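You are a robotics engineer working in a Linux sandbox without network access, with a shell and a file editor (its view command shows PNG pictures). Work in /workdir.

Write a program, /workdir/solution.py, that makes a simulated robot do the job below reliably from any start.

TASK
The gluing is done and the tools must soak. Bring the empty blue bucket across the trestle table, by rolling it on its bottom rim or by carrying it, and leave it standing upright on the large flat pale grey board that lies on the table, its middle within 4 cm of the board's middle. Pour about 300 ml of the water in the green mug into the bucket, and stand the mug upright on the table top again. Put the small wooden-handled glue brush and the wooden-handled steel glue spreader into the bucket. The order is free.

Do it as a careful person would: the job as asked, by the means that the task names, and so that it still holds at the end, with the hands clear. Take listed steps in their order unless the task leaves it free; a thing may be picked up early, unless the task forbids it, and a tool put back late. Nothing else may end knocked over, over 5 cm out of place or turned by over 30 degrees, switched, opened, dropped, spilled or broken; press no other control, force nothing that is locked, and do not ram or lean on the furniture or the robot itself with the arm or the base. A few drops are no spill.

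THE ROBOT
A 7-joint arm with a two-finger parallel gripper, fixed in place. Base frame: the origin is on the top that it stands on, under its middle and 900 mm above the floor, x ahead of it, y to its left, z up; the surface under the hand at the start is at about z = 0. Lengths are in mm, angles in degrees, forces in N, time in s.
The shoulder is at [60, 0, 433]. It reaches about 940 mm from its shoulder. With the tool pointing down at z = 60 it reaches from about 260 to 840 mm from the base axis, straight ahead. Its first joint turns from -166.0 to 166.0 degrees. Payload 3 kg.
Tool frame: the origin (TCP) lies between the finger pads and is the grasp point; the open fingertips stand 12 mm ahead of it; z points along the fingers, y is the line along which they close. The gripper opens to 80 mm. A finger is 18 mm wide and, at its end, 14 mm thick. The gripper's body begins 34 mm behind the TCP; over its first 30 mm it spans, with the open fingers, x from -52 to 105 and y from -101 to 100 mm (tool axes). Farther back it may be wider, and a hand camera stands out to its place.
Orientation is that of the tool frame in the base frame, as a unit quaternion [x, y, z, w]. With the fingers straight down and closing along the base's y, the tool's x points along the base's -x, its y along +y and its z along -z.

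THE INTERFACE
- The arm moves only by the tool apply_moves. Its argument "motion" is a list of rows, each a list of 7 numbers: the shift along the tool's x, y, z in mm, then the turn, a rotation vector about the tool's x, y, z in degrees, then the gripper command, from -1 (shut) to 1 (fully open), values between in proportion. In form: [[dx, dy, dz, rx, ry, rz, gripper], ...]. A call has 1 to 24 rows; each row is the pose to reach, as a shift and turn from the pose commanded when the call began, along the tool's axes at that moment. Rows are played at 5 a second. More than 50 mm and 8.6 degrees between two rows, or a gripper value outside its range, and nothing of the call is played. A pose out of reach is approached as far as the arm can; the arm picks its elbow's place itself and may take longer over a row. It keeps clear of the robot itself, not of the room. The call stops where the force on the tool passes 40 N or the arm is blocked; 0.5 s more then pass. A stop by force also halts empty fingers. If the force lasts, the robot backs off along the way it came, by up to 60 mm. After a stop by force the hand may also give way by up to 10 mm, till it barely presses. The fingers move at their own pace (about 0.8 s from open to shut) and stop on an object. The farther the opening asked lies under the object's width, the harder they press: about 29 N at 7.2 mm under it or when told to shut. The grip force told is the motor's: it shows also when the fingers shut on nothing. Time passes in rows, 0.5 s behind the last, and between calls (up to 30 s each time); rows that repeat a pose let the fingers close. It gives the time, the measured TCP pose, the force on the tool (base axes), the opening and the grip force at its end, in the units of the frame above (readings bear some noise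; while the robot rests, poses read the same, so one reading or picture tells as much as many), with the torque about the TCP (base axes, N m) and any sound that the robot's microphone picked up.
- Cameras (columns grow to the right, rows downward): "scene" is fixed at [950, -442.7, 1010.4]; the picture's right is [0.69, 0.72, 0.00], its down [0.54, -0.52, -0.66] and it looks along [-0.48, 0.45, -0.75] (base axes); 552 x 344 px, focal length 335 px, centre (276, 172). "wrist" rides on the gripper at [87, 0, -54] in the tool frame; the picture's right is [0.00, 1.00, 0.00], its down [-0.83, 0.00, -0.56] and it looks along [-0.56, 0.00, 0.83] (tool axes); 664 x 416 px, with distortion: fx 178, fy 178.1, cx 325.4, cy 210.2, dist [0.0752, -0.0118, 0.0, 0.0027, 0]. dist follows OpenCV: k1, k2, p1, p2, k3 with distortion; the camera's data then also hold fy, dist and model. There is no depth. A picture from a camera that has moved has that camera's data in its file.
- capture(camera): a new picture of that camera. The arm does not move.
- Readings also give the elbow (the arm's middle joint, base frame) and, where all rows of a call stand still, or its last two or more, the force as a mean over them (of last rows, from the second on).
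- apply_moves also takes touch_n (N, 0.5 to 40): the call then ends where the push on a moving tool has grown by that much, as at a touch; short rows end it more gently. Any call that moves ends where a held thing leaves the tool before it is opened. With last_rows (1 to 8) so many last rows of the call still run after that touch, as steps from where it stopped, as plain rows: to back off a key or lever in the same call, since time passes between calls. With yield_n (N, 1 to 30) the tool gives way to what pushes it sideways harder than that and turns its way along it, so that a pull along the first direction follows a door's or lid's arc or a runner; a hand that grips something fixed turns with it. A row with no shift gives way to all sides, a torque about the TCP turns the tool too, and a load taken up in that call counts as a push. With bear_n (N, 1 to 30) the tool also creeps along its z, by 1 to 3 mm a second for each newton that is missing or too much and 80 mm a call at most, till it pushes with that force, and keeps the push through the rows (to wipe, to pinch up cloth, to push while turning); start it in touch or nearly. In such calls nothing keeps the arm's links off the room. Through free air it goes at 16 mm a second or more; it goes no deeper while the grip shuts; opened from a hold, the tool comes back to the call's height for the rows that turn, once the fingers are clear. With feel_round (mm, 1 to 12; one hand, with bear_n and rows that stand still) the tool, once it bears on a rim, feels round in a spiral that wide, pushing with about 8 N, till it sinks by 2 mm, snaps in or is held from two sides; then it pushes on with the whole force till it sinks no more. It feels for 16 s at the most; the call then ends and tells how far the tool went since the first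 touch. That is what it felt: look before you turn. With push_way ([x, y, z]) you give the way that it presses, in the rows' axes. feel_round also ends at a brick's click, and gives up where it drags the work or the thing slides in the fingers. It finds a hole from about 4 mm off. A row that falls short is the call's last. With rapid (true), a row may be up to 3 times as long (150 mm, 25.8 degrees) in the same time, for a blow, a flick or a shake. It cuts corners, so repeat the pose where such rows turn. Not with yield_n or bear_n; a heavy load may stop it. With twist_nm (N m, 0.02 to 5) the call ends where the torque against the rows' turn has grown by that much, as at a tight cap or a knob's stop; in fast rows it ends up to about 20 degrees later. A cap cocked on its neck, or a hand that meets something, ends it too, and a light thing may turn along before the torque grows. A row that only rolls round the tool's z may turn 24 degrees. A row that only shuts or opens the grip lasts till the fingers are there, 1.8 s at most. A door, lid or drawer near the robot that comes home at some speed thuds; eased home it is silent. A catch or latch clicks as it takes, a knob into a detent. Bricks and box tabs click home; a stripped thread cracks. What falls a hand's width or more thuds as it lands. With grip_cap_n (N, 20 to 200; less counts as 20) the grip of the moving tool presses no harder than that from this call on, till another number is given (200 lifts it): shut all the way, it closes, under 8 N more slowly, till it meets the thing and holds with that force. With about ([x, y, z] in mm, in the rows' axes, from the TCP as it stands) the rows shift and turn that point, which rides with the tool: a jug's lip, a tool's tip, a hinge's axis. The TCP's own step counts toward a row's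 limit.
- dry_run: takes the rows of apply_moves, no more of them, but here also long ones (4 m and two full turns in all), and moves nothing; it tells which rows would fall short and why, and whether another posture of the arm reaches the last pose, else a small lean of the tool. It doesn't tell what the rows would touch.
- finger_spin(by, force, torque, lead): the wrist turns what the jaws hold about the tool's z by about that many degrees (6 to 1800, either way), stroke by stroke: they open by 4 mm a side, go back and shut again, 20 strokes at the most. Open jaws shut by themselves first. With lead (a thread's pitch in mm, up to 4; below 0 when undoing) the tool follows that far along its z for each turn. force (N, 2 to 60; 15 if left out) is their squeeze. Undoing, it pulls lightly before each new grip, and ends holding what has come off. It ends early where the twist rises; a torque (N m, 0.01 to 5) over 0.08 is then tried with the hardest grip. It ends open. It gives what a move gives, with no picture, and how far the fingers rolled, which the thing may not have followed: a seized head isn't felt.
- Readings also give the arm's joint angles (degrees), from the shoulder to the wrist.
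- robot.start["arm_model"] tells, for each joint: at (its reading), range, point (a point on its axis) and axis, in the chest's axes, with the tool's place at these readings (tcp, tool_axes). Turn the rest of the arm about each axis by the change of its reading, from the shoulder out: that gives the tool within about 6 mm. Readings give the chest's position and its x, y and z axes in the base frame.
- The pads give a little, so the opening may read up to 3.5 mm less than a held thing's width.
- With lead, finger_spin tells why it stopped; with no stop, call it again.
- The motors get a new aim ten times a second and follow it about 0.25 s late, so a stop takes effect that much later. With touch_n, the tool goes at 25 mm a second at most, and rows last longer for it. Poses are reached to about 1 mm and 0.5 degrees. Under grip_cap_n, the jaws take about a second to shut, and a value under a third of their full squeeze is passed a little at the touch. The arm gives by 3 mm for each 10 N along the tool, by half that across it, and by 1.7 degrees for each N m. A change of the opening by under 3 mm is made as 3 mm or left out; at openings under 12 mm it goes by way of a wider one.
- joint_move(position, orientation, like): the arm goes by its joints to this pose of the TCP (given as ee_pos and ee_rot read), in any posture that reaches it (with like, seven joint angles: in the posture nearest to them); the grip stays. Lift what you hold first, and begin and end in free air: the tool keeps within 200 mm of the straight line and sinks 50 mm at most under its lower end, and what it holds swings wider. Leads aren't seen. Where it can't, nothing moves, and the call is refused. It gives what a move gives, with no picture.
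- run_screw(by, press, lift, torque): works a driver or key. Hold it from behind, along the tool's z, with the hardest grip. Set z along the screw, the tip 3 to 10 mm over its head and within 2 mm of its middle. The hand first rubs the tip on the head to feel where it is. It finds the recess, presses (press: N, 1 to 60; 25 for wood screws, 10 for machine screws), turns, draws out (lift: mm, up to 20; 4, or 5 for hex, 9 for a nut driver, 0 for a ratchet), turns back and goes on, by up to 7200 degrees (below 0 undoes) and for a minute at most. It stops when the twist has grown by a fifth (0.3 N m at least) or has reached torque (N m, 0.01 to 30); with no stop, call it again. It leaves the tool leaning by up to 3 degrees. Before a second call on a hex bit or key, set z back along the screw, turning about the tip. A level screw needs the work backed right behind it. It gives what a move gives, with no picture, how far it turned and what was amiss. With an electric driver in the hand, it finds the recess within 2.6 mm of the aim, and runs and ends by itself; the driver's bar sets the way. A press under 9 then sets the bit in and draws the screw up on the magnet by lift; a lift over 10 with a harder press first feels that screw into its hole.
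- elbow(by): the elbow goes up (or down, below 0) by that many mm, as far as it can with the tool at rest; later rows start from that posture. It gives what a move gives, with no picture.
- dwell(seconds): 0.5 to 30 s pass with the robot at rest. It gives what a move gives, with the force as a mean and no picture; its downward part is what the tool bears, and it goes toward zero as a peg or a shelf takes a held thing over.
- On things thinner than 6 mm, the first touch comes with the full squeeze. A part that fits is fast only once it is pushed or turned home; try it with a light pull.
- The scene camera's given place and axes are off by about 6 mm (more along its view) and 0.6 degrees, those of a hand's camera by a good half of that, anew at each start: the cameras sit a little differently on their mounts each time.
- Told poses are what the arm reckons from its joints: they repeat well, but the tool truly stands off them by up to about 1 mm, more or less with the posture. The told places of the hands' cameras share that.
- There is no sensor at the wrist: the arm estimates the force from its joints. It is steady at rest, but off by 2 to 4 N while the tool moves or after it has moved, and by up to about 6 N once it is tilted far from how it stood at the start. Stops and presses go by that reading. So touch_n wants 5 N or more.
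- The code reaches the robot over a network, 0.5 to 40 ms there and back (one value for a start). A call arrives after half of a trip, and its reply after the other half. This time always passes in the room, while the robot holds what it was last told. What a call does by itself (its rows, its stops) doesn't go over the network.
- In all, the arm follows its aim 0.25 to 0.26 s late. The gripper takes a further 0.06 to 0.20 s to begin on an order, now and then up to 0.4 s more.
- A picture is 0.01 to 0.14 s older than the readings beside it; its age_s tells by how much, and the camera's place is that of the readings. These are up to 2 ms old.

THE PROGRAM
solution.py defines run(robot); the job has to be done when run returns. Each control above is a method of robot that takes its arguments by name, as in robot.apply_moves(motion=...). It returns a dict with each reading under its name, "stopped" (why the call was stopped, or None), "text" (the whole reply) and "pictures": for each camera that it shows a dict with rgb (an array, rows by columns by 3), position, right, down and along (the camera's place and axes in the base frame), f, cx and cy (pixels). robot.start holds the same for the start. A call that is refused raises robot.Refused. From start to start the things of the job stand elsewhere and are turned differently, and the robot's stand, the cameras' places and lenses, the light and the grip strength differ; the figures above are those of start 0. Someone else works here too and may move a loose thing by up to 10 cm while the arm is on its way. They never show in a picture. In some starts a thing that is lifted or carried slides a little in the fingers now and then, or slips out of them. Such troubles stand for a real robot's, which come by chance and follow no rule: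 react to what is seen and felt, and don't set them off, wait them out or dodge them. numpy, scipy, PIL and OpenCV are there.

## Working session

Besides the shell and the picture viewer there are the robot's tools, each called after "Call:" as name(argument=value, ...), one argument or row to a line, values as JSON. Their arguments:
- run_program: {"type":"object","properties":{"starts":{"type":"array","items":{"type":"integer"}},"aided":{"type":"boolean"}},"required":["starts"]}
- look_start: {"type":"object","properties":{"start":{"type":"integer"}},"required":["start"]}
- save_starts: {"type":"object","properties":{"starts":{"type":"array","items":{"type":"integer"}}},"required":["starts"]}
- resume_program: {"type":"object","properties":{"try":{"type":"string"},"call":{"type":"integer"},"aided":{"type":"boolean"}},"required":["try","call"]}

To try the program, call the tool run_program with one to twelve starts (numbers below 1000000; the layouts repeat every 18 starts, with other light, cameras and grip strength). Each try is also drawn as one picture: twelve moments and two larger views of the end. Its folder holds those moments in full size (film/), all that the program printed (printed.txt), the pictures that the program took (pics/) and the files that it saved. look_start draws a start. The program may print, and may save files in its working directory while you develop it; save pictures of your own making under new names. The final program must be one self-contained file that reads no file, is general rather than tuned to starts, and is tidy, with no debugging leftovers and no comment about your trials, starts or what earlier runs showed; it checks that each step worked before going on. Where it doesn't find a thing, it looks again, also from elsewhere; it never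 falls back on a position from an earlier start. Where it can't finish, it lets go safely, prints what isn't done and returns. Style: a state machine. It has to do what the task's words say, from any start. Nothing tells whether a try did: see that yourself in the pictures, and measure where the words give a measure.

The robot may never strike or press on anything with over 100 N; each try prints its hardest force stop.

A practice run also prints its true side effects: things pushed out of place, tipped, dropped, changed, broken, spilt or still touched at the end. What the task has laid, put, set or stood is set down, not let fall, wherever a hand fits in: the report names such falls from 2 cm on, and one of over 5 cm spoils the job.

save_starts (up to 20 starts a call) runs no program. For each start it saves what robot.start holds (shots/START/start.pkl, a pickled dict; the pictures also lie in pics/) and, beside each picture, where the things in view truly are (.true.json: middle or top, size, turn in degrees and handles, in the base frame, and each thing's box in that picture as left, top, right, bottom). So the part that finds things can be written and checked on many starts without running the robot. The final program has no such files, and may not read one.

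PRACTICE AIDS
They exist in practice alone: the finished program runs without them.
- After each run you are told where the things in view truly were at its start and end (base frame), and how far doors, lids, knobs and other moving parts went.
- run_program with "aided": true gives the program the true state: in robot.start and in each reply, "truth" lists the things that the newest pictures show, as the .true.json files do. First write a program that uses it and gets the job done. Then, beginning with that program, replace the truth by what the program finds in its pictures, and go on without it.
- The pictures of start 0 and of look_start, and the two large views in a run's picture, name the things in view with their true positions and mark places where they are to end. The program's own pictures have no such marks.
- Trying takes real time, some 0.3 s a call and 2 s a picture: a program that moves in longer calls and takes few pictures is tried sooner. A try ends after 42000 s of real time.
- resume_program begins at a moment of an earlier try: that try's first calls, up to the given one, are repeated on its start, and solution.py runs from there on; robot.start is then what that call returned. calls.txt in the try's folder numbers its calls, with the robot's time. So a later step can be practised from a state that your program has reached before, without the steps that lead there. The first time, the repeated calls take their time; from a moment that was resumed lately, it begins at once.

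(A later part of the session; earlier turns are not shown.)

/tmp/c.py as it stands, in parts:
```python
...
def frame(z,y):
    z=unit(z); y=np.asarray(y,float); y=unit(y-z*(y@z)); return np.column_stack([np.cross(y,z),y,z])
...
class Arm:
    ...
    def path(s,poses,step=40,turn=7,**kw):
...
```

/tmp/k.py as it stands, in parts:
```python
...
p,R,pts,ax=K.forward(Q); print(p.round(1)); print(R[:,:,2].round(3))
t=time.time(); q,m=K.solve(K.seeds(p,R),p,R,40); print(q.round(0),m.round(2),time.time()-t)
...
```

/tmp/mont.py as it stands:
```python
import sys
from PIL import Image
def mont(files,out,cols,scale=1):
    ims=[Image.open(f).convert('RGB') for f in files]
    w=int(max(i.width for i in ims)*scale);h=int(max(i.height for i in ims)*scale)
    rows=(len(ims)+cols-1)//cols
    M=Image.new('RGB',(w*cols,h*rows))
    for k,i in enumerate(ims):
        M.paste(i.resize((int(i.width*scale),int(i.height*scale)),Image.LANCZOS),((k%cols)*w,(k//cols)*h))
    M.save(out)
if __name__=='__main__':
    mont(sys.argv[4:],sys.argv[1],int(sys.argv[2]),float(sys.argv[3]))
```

View /tmp/m.png

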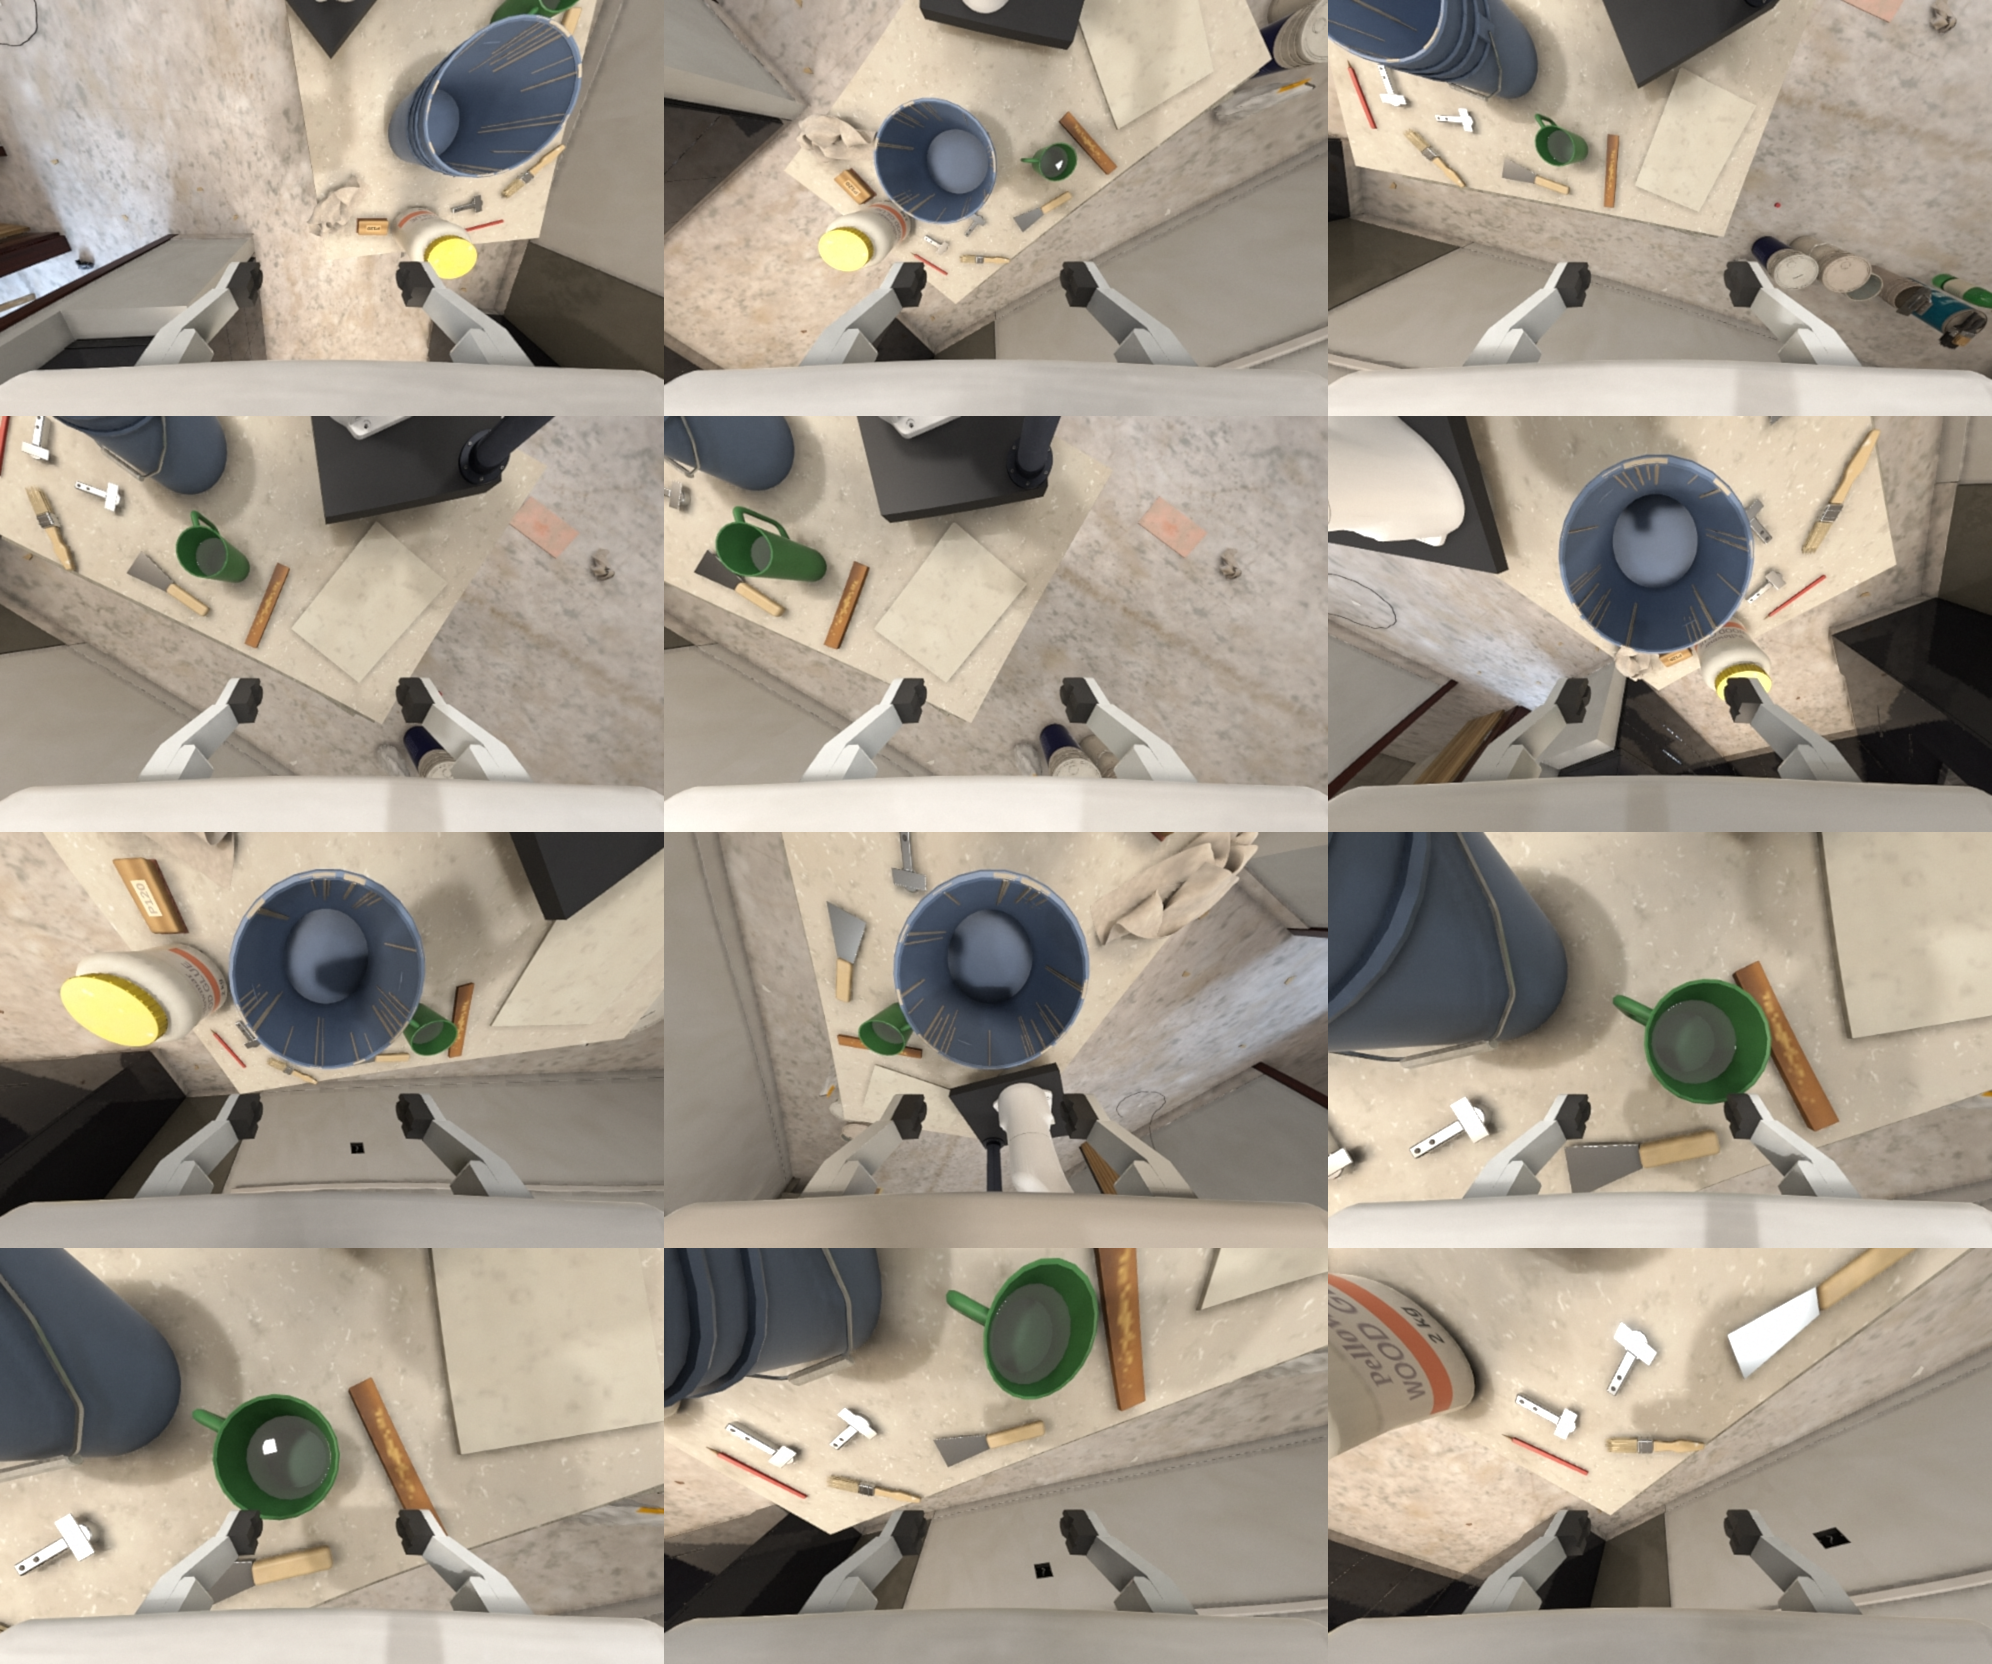

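```bash
cd /workdir && python /tmp/mont.py /tmp/m.png 3 1 $(for s in 18 20 21 22; do ls runs/007_start$s/pics/*_wrist.png | sed -n '3,5p'; done) ; python /tmp/mont.py /tmp/m2.png 3 1 $(for s in 23 24 25 26; do ls runs/007_start$s/pics/*_wrist.png | sed -n '3,5p'; done)
```

```text
(no output)
```

View /tmp/m.png

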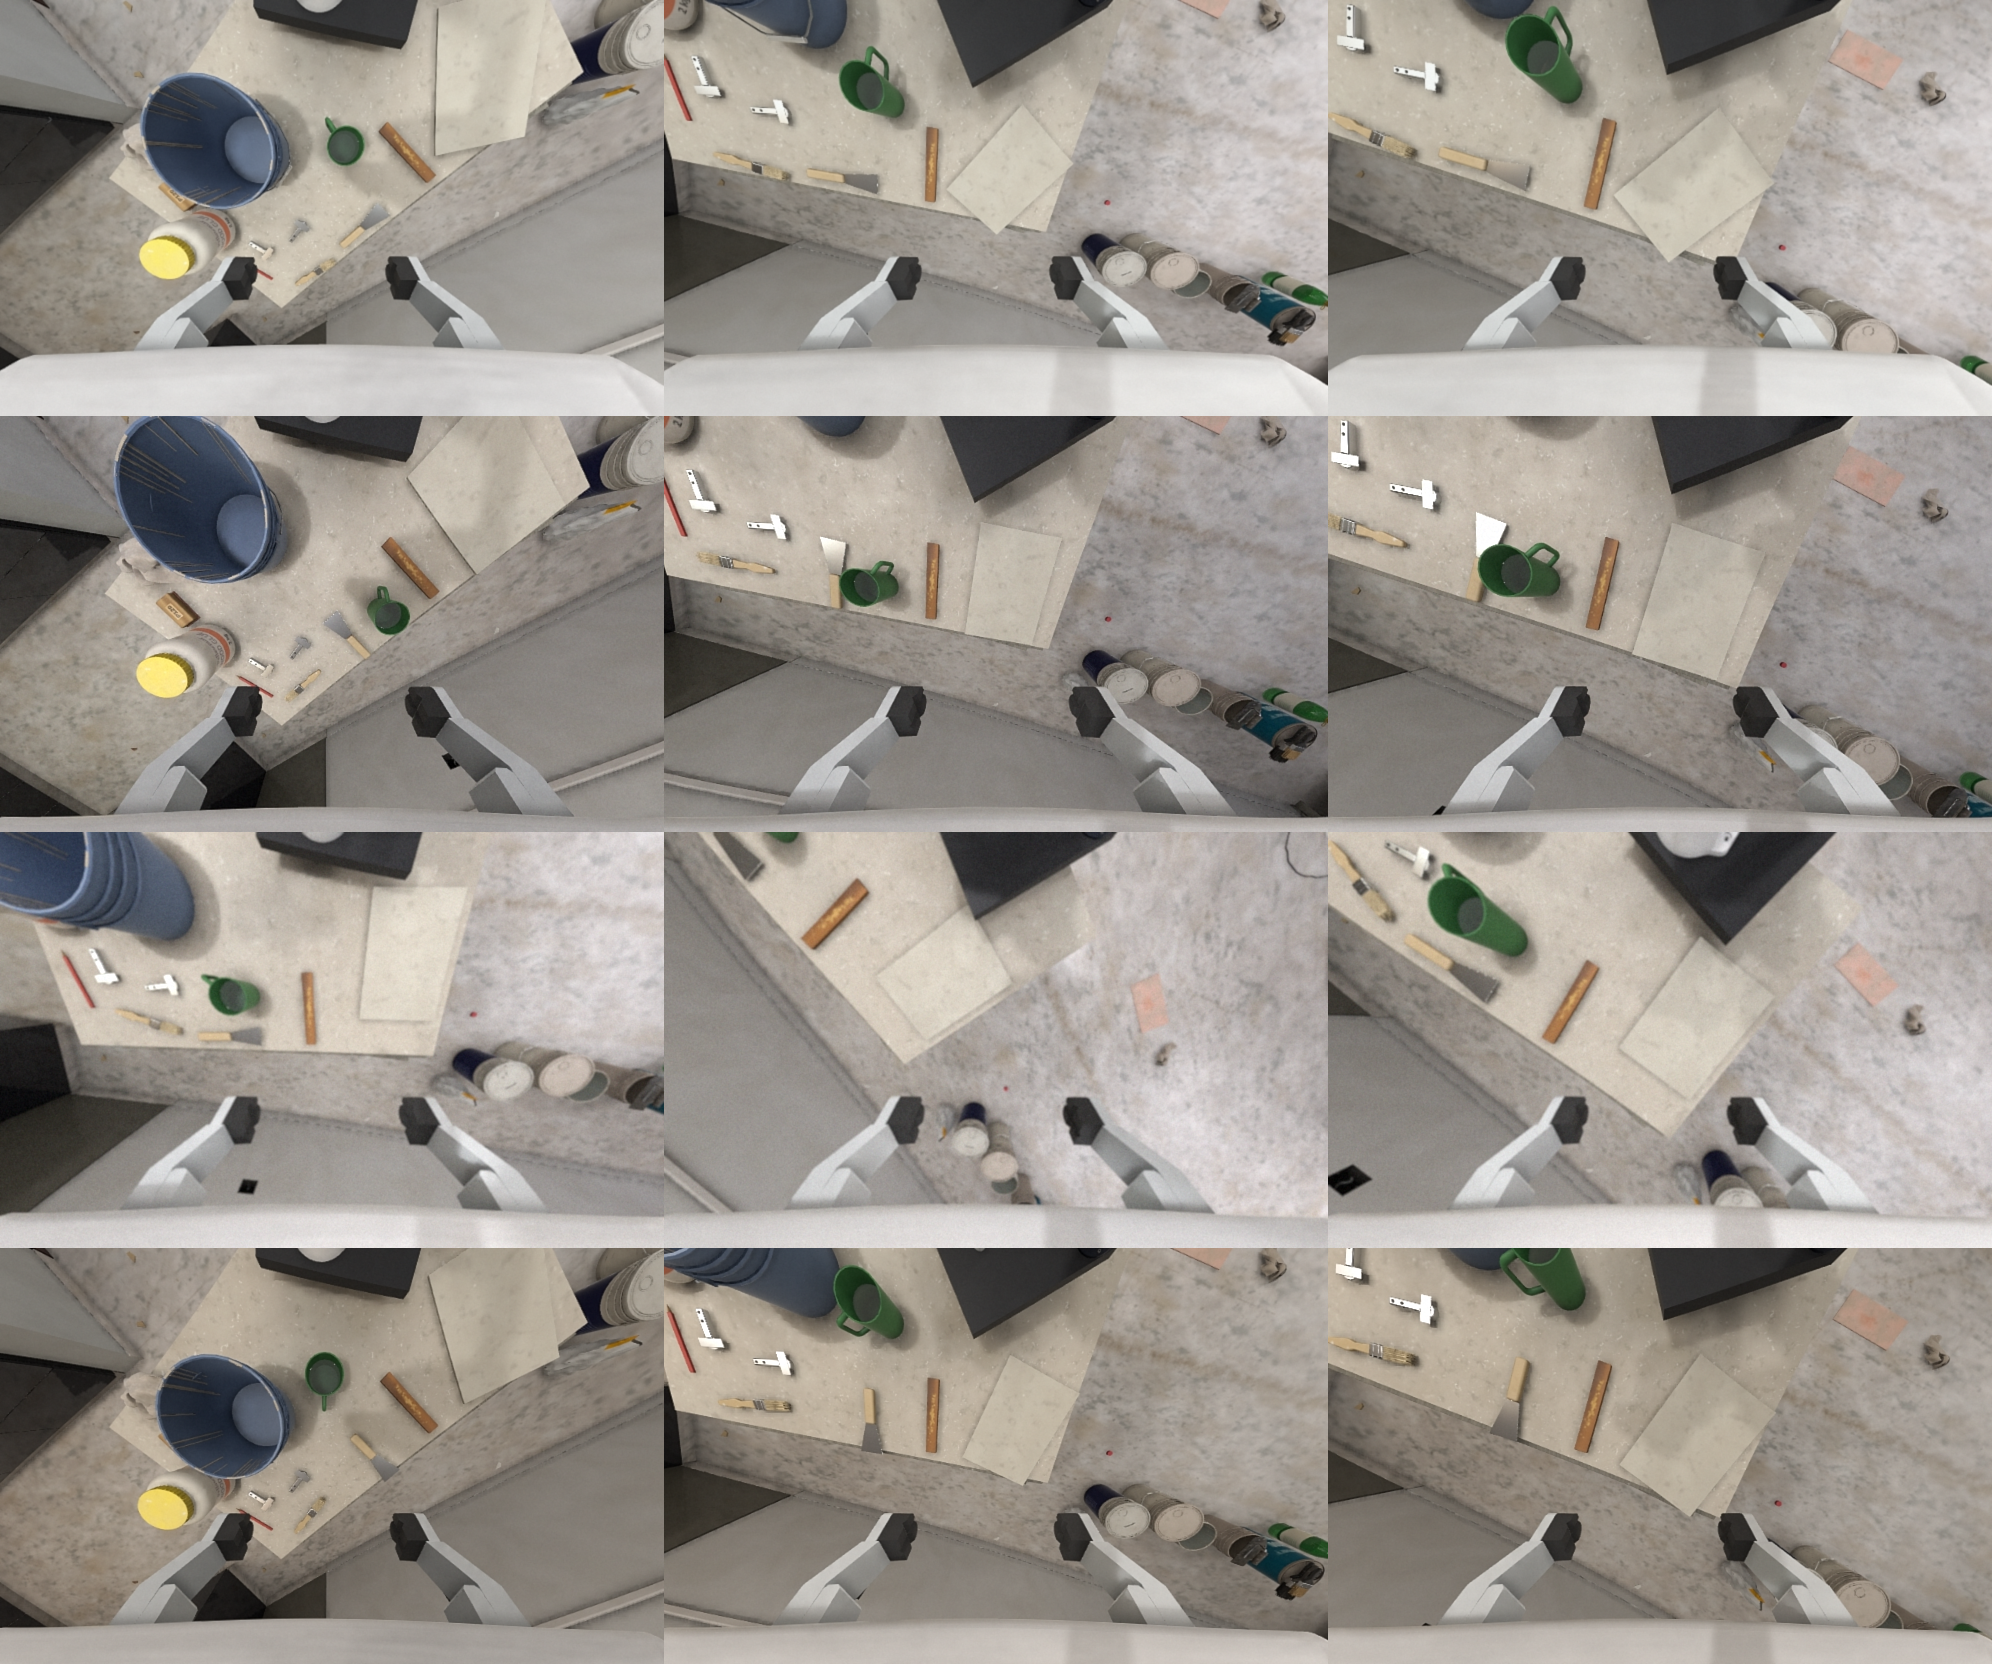

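View /tmp/m2.png

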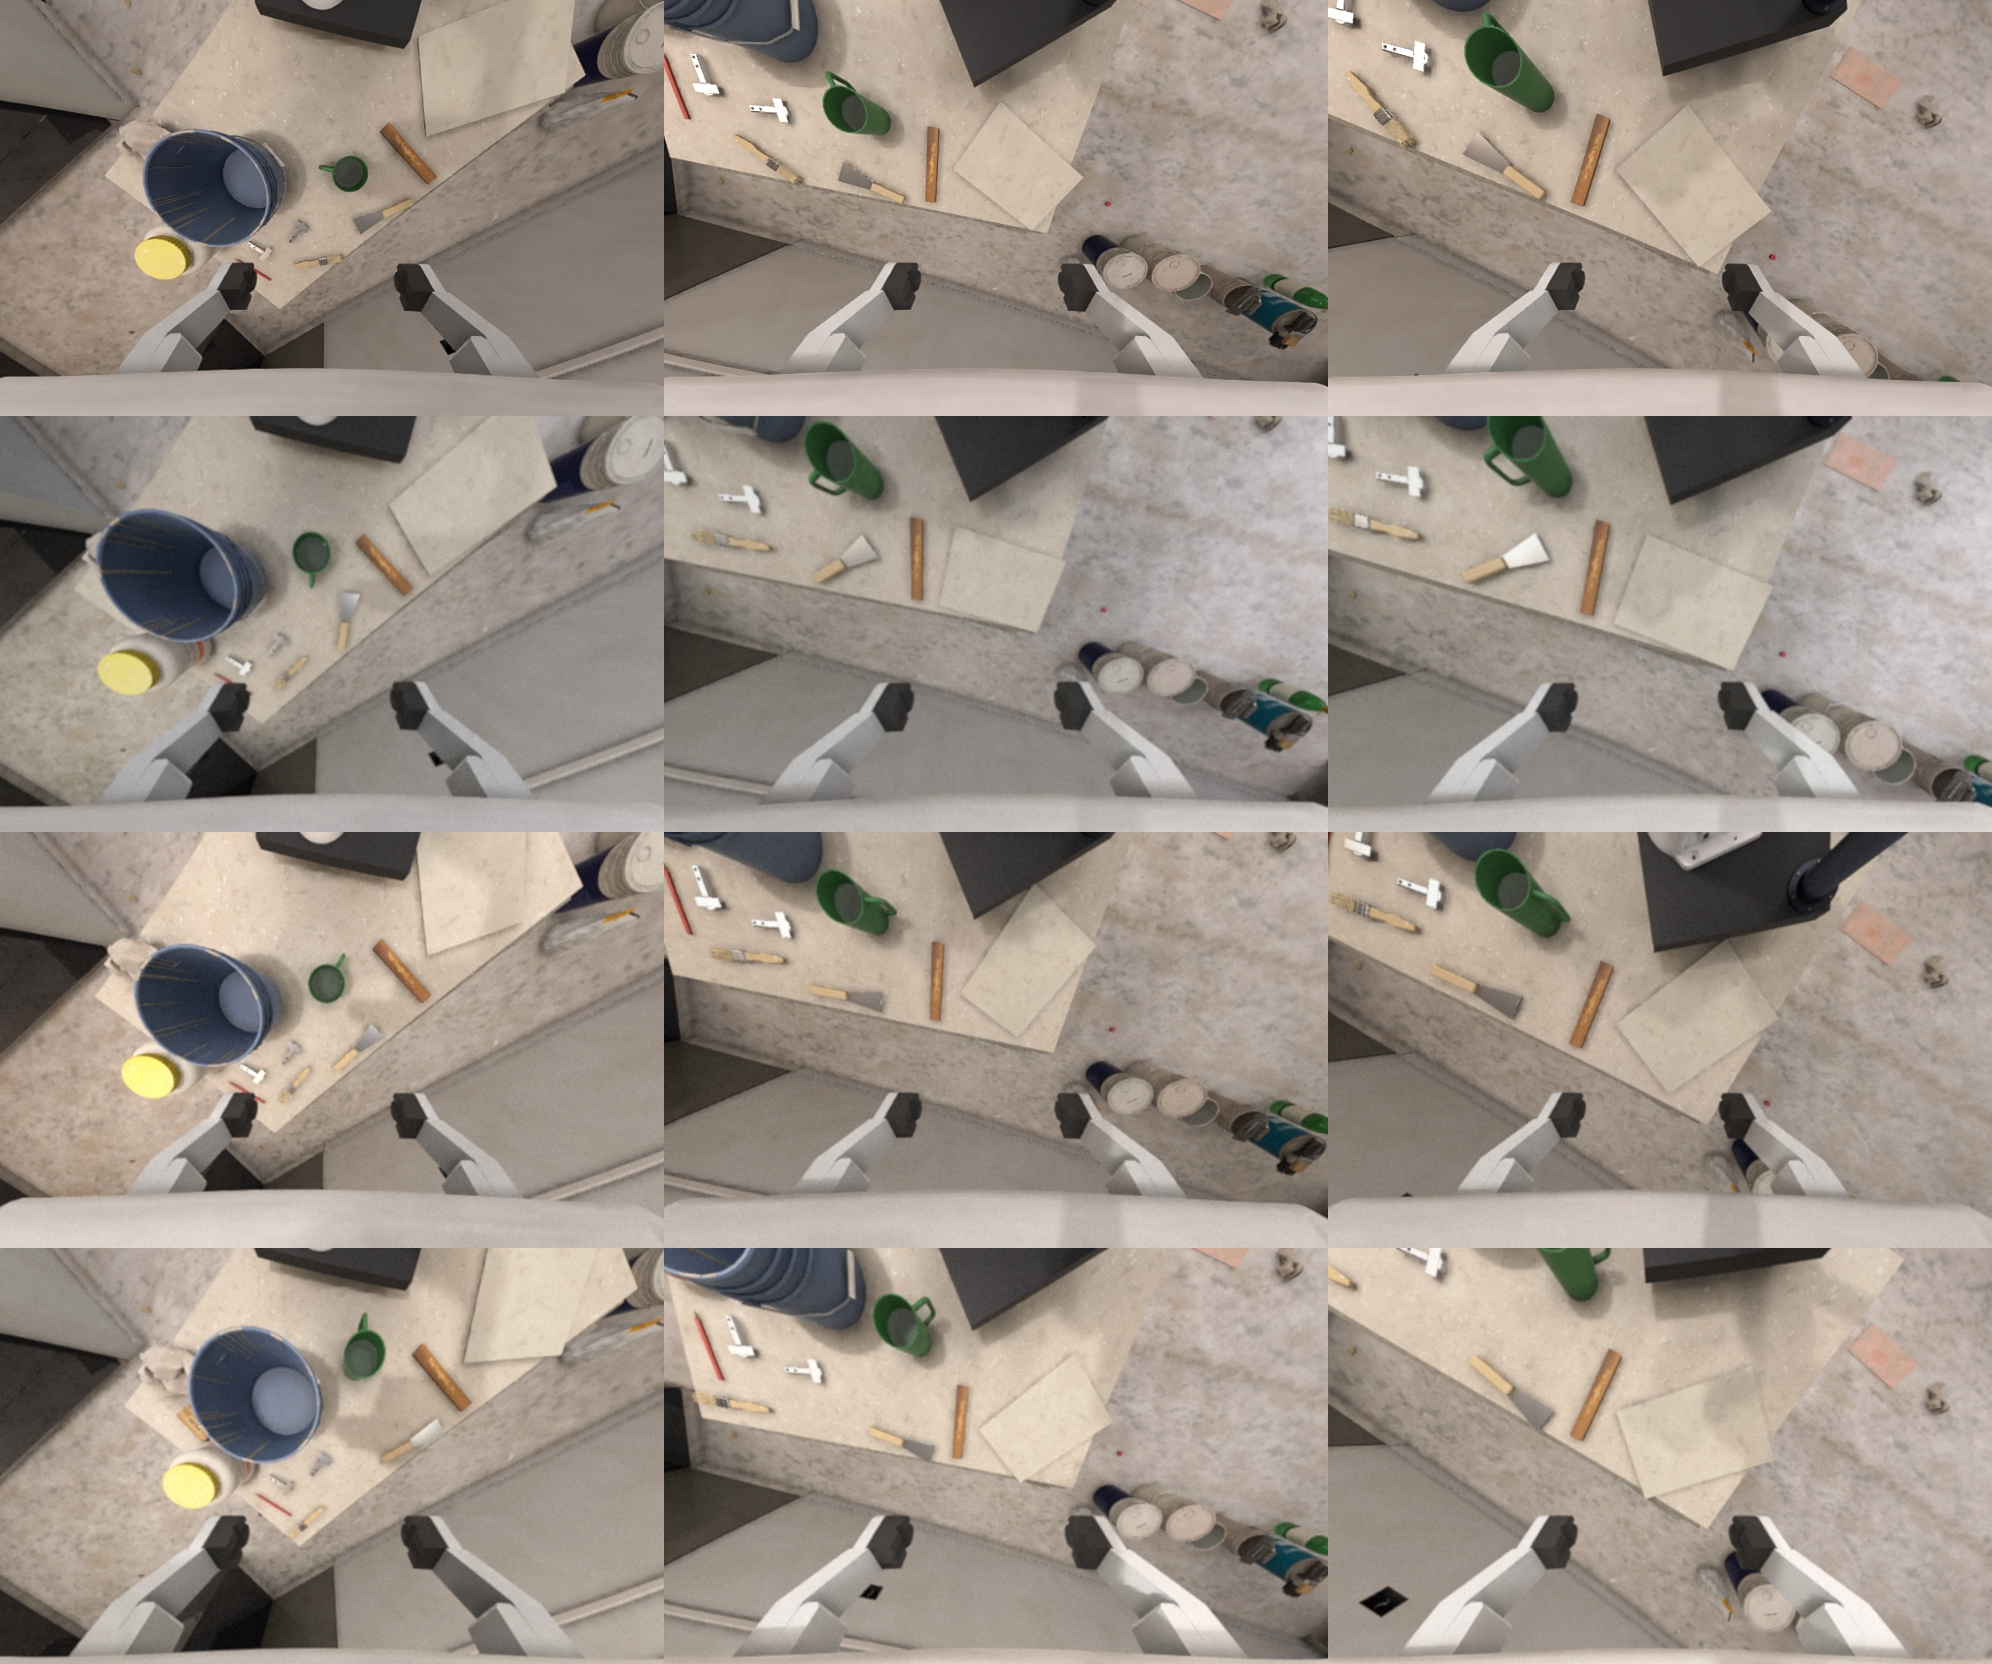

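```bash
mkdir -p /workdir/src && cd /workdir/src && cat > a_head.py <<'EOF'
"""Stand the bucket on the board, pour 300 ml of water into it and put the two glue tools in to soak.

Lengths are in mm, angles in degrees, places in the robot's base frame.
"""
from collections import Counter, namedtuple
from itertools import product

import cv2
import numpy as np
from scipy import ndimage
from scipy.optimize import brentq, least_squares
from scipy.spatial.transform import Rotation

UP = np.array([0.0, 0.0, 1.0])


# ---------------------------------------------------------------- geometry

def unit(vector):
    vector = np.asarray(vector, float)
    return vector / np.linalg.norm(vector)


def wrap(angle):
    return (angle + 180) % 360 - 180


def heading(angle):
    """The level unit vector (or vectors) at this angle from the x axis."""
    angle = np.radians(angle)
    return np.stack([np.cos(angle), np.sin(angle), 0 * angle], -1)


def bearing(vector):
    return float(np.degrees(np.arctan2(vector[1], vector[0])))


def span(vector):
    """The level length of a vector."""
    return float(np.hypot(vector[0], vector[1]))


def at_height(place, height):
    return np.array([place[0], place[1], height], float)


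def turn(axis, angle):
    return Rotation.from_rotvec(unit(axis) * np.radians(angle)).as_matrix()


def pointing(yaw, lean=0.0):
    """Tool axes with the camera on the side away from yaw and the fingers leaning from straight down toward yaw."""
    return turn(UP, yaw) @ np.diag([-1.0, 1.0, -1.0]) @ turn([0, 1, 0], -lean)

EOF
cat > /workdir/dev/data.py <<'EOF'
import json, glob, numpy as np
from PIL import Image
np.set_printoptions(suppress=True,precision=2,linewidth=200)
def load(path):
    d=json.load(open(path.replace('.png','.json'))); d['rgb']=np.array(Image.open(path).convert('RGB')); return d
def shots(s):
    run=f'/workdir/runs/007_start{s}'
    S=[json.loads(l[5:]) for l in open(run+'/printed.txt') if l.startswith('SHOT')]
    F=sorted(glob.glob(run+'/pics/*_wrist.png'))[1:]
    for x,f in zip(S,F):
        x['pic']=load(f); x['file']=f; x['p']=np.array(x['p']); x['R']=np.array(x['R']); x['T']={t['name']:t for t in x['truth']}
    return S
def scene(s): return load(f'/workdir/runs/007_start{s}/pics/000_scene.png')
EOF
cd /workdir/dev && python - <<'EOF'
from data import *
for s in range(18,27):
    S=shots(s); x=S[0]; p=x['pic']
    print(s,len(S),x['R'].T@(np.array(p['position'])-x['p']),x['R'].T@np.array(p['along']),p['f'],p['cx'],p['cy'],p['dist'], x['T']['trestle table']['top'],x['T']['trestle table']['yaw'])
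EOF
```

```text
18 12 [ 86.37  -0.11 -53.62] [-0.56 -0.    0.83] 178.0 325.4 210.2 [0.0752, -0.0118, 0.0, 0.0027, 0] [359.0, 58.0, 0.0] -127.0
19 12 [ 86.39   0.17 -53.95] [-0.56  0.    0.83] 178.0 325.4 210.2 [0.0752, -0.0118, 0.0, 0.0027, 0] [324.0, 93.0, 0.0] -127.0Traceback (most recent call last):
  File "<stdin>", line 4, in <module>
KeyError: 'trestle table'
```

```bash
cd /workdir/dev && python - <<'EOF'
from data import *
for s in range(18,27):
    S=shots(s); x=S[1]; p=x['pic']; t=x['T'].get('trestle table',{})
    print(s,len(S),x['R'].T@(np.array(p['position'])-x['p']),(x['R'].T@np.array(p['along'])).round(3),p['f'],p['cx'],p['cy'],p['dist'], t.get('top'),t.get('yaw'))
EOF
cd /workdir && python /tmp/mont.py /tmp/m.png 3 1 runs/005_start4/pics/{007,015,046,053,060}_wrist.png $(ls runs/006_start1/pics/*_wrist.png | sed -n '4,10p')
```

```text
18 12 [ 86.72  -0.2  -53.6 ] [-0.56 -0.    0.83] 178.0 325.4 210.2 [0.0752, -0.0118, 0.0, 0.0027, 0] [359.0, 58.0, 0.0] -127.0
19 12 [ 86.09  -0.17 -53.9 ] [-0.56 -0.    0.83] 178.0 325.4 210.2 [0.0752, -0.0118, 0.0, 0.0027, 0] [324.0, 93.0, 0.0] -127.0
20 12 [ 86.49  -0.65 -53.78] [-0.56  0.    0.83] 178.0 325.4 210.2 [0.0752, -0.0118, 0.0, 0.0027, 0] [359.0, 58.0, 0.0] -127.0
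21 12 [ 86.88   0.83 -53.56] [-0.56 -0.    0.83] 178.0 325.4 210.2 [0.0752, -0.0118, 0.0, 0.0027, 0] [295.0, -163.0, 0.0] -172.0
22 12 [ 85.8    0.34 -53.86] [-0.56  0.    0.83] 178.0 325.4 210.2 [0.0752, -0.0118, 0.0, 0.0027, 0] None None
23 12 [ 87.24   0.41 -53.43] [-0.56 -0.    0.83] 178.0 325.4 210.2 [0.0752, -0.0118, 0.0, 0.0027, 0] [359.0, 58.0, 0.0] -127.0
24 12 [ 87.28   0.39 -53.71] [-0.56 -0.    0.83] 178.0 325.4 210.2 [0.0752, -0.0118, 0.0, 0.0027, 0] None None
25 12 [ 86.04   0.12 -53.77] [-0.56 -0.    0.83] 178.0 325.4 210.2 [0.0752, -0.0118, 0.0, 0.0027, 0] [324.0, 22.0, 0.0] -127.0
26 12 [ 86.1    0.24 -53.65] [-0.56 -0.    0.83] 178.0 325.4 210.2 [0.0752, -0.0118, 0.0, 0.0027, 0] None None
```

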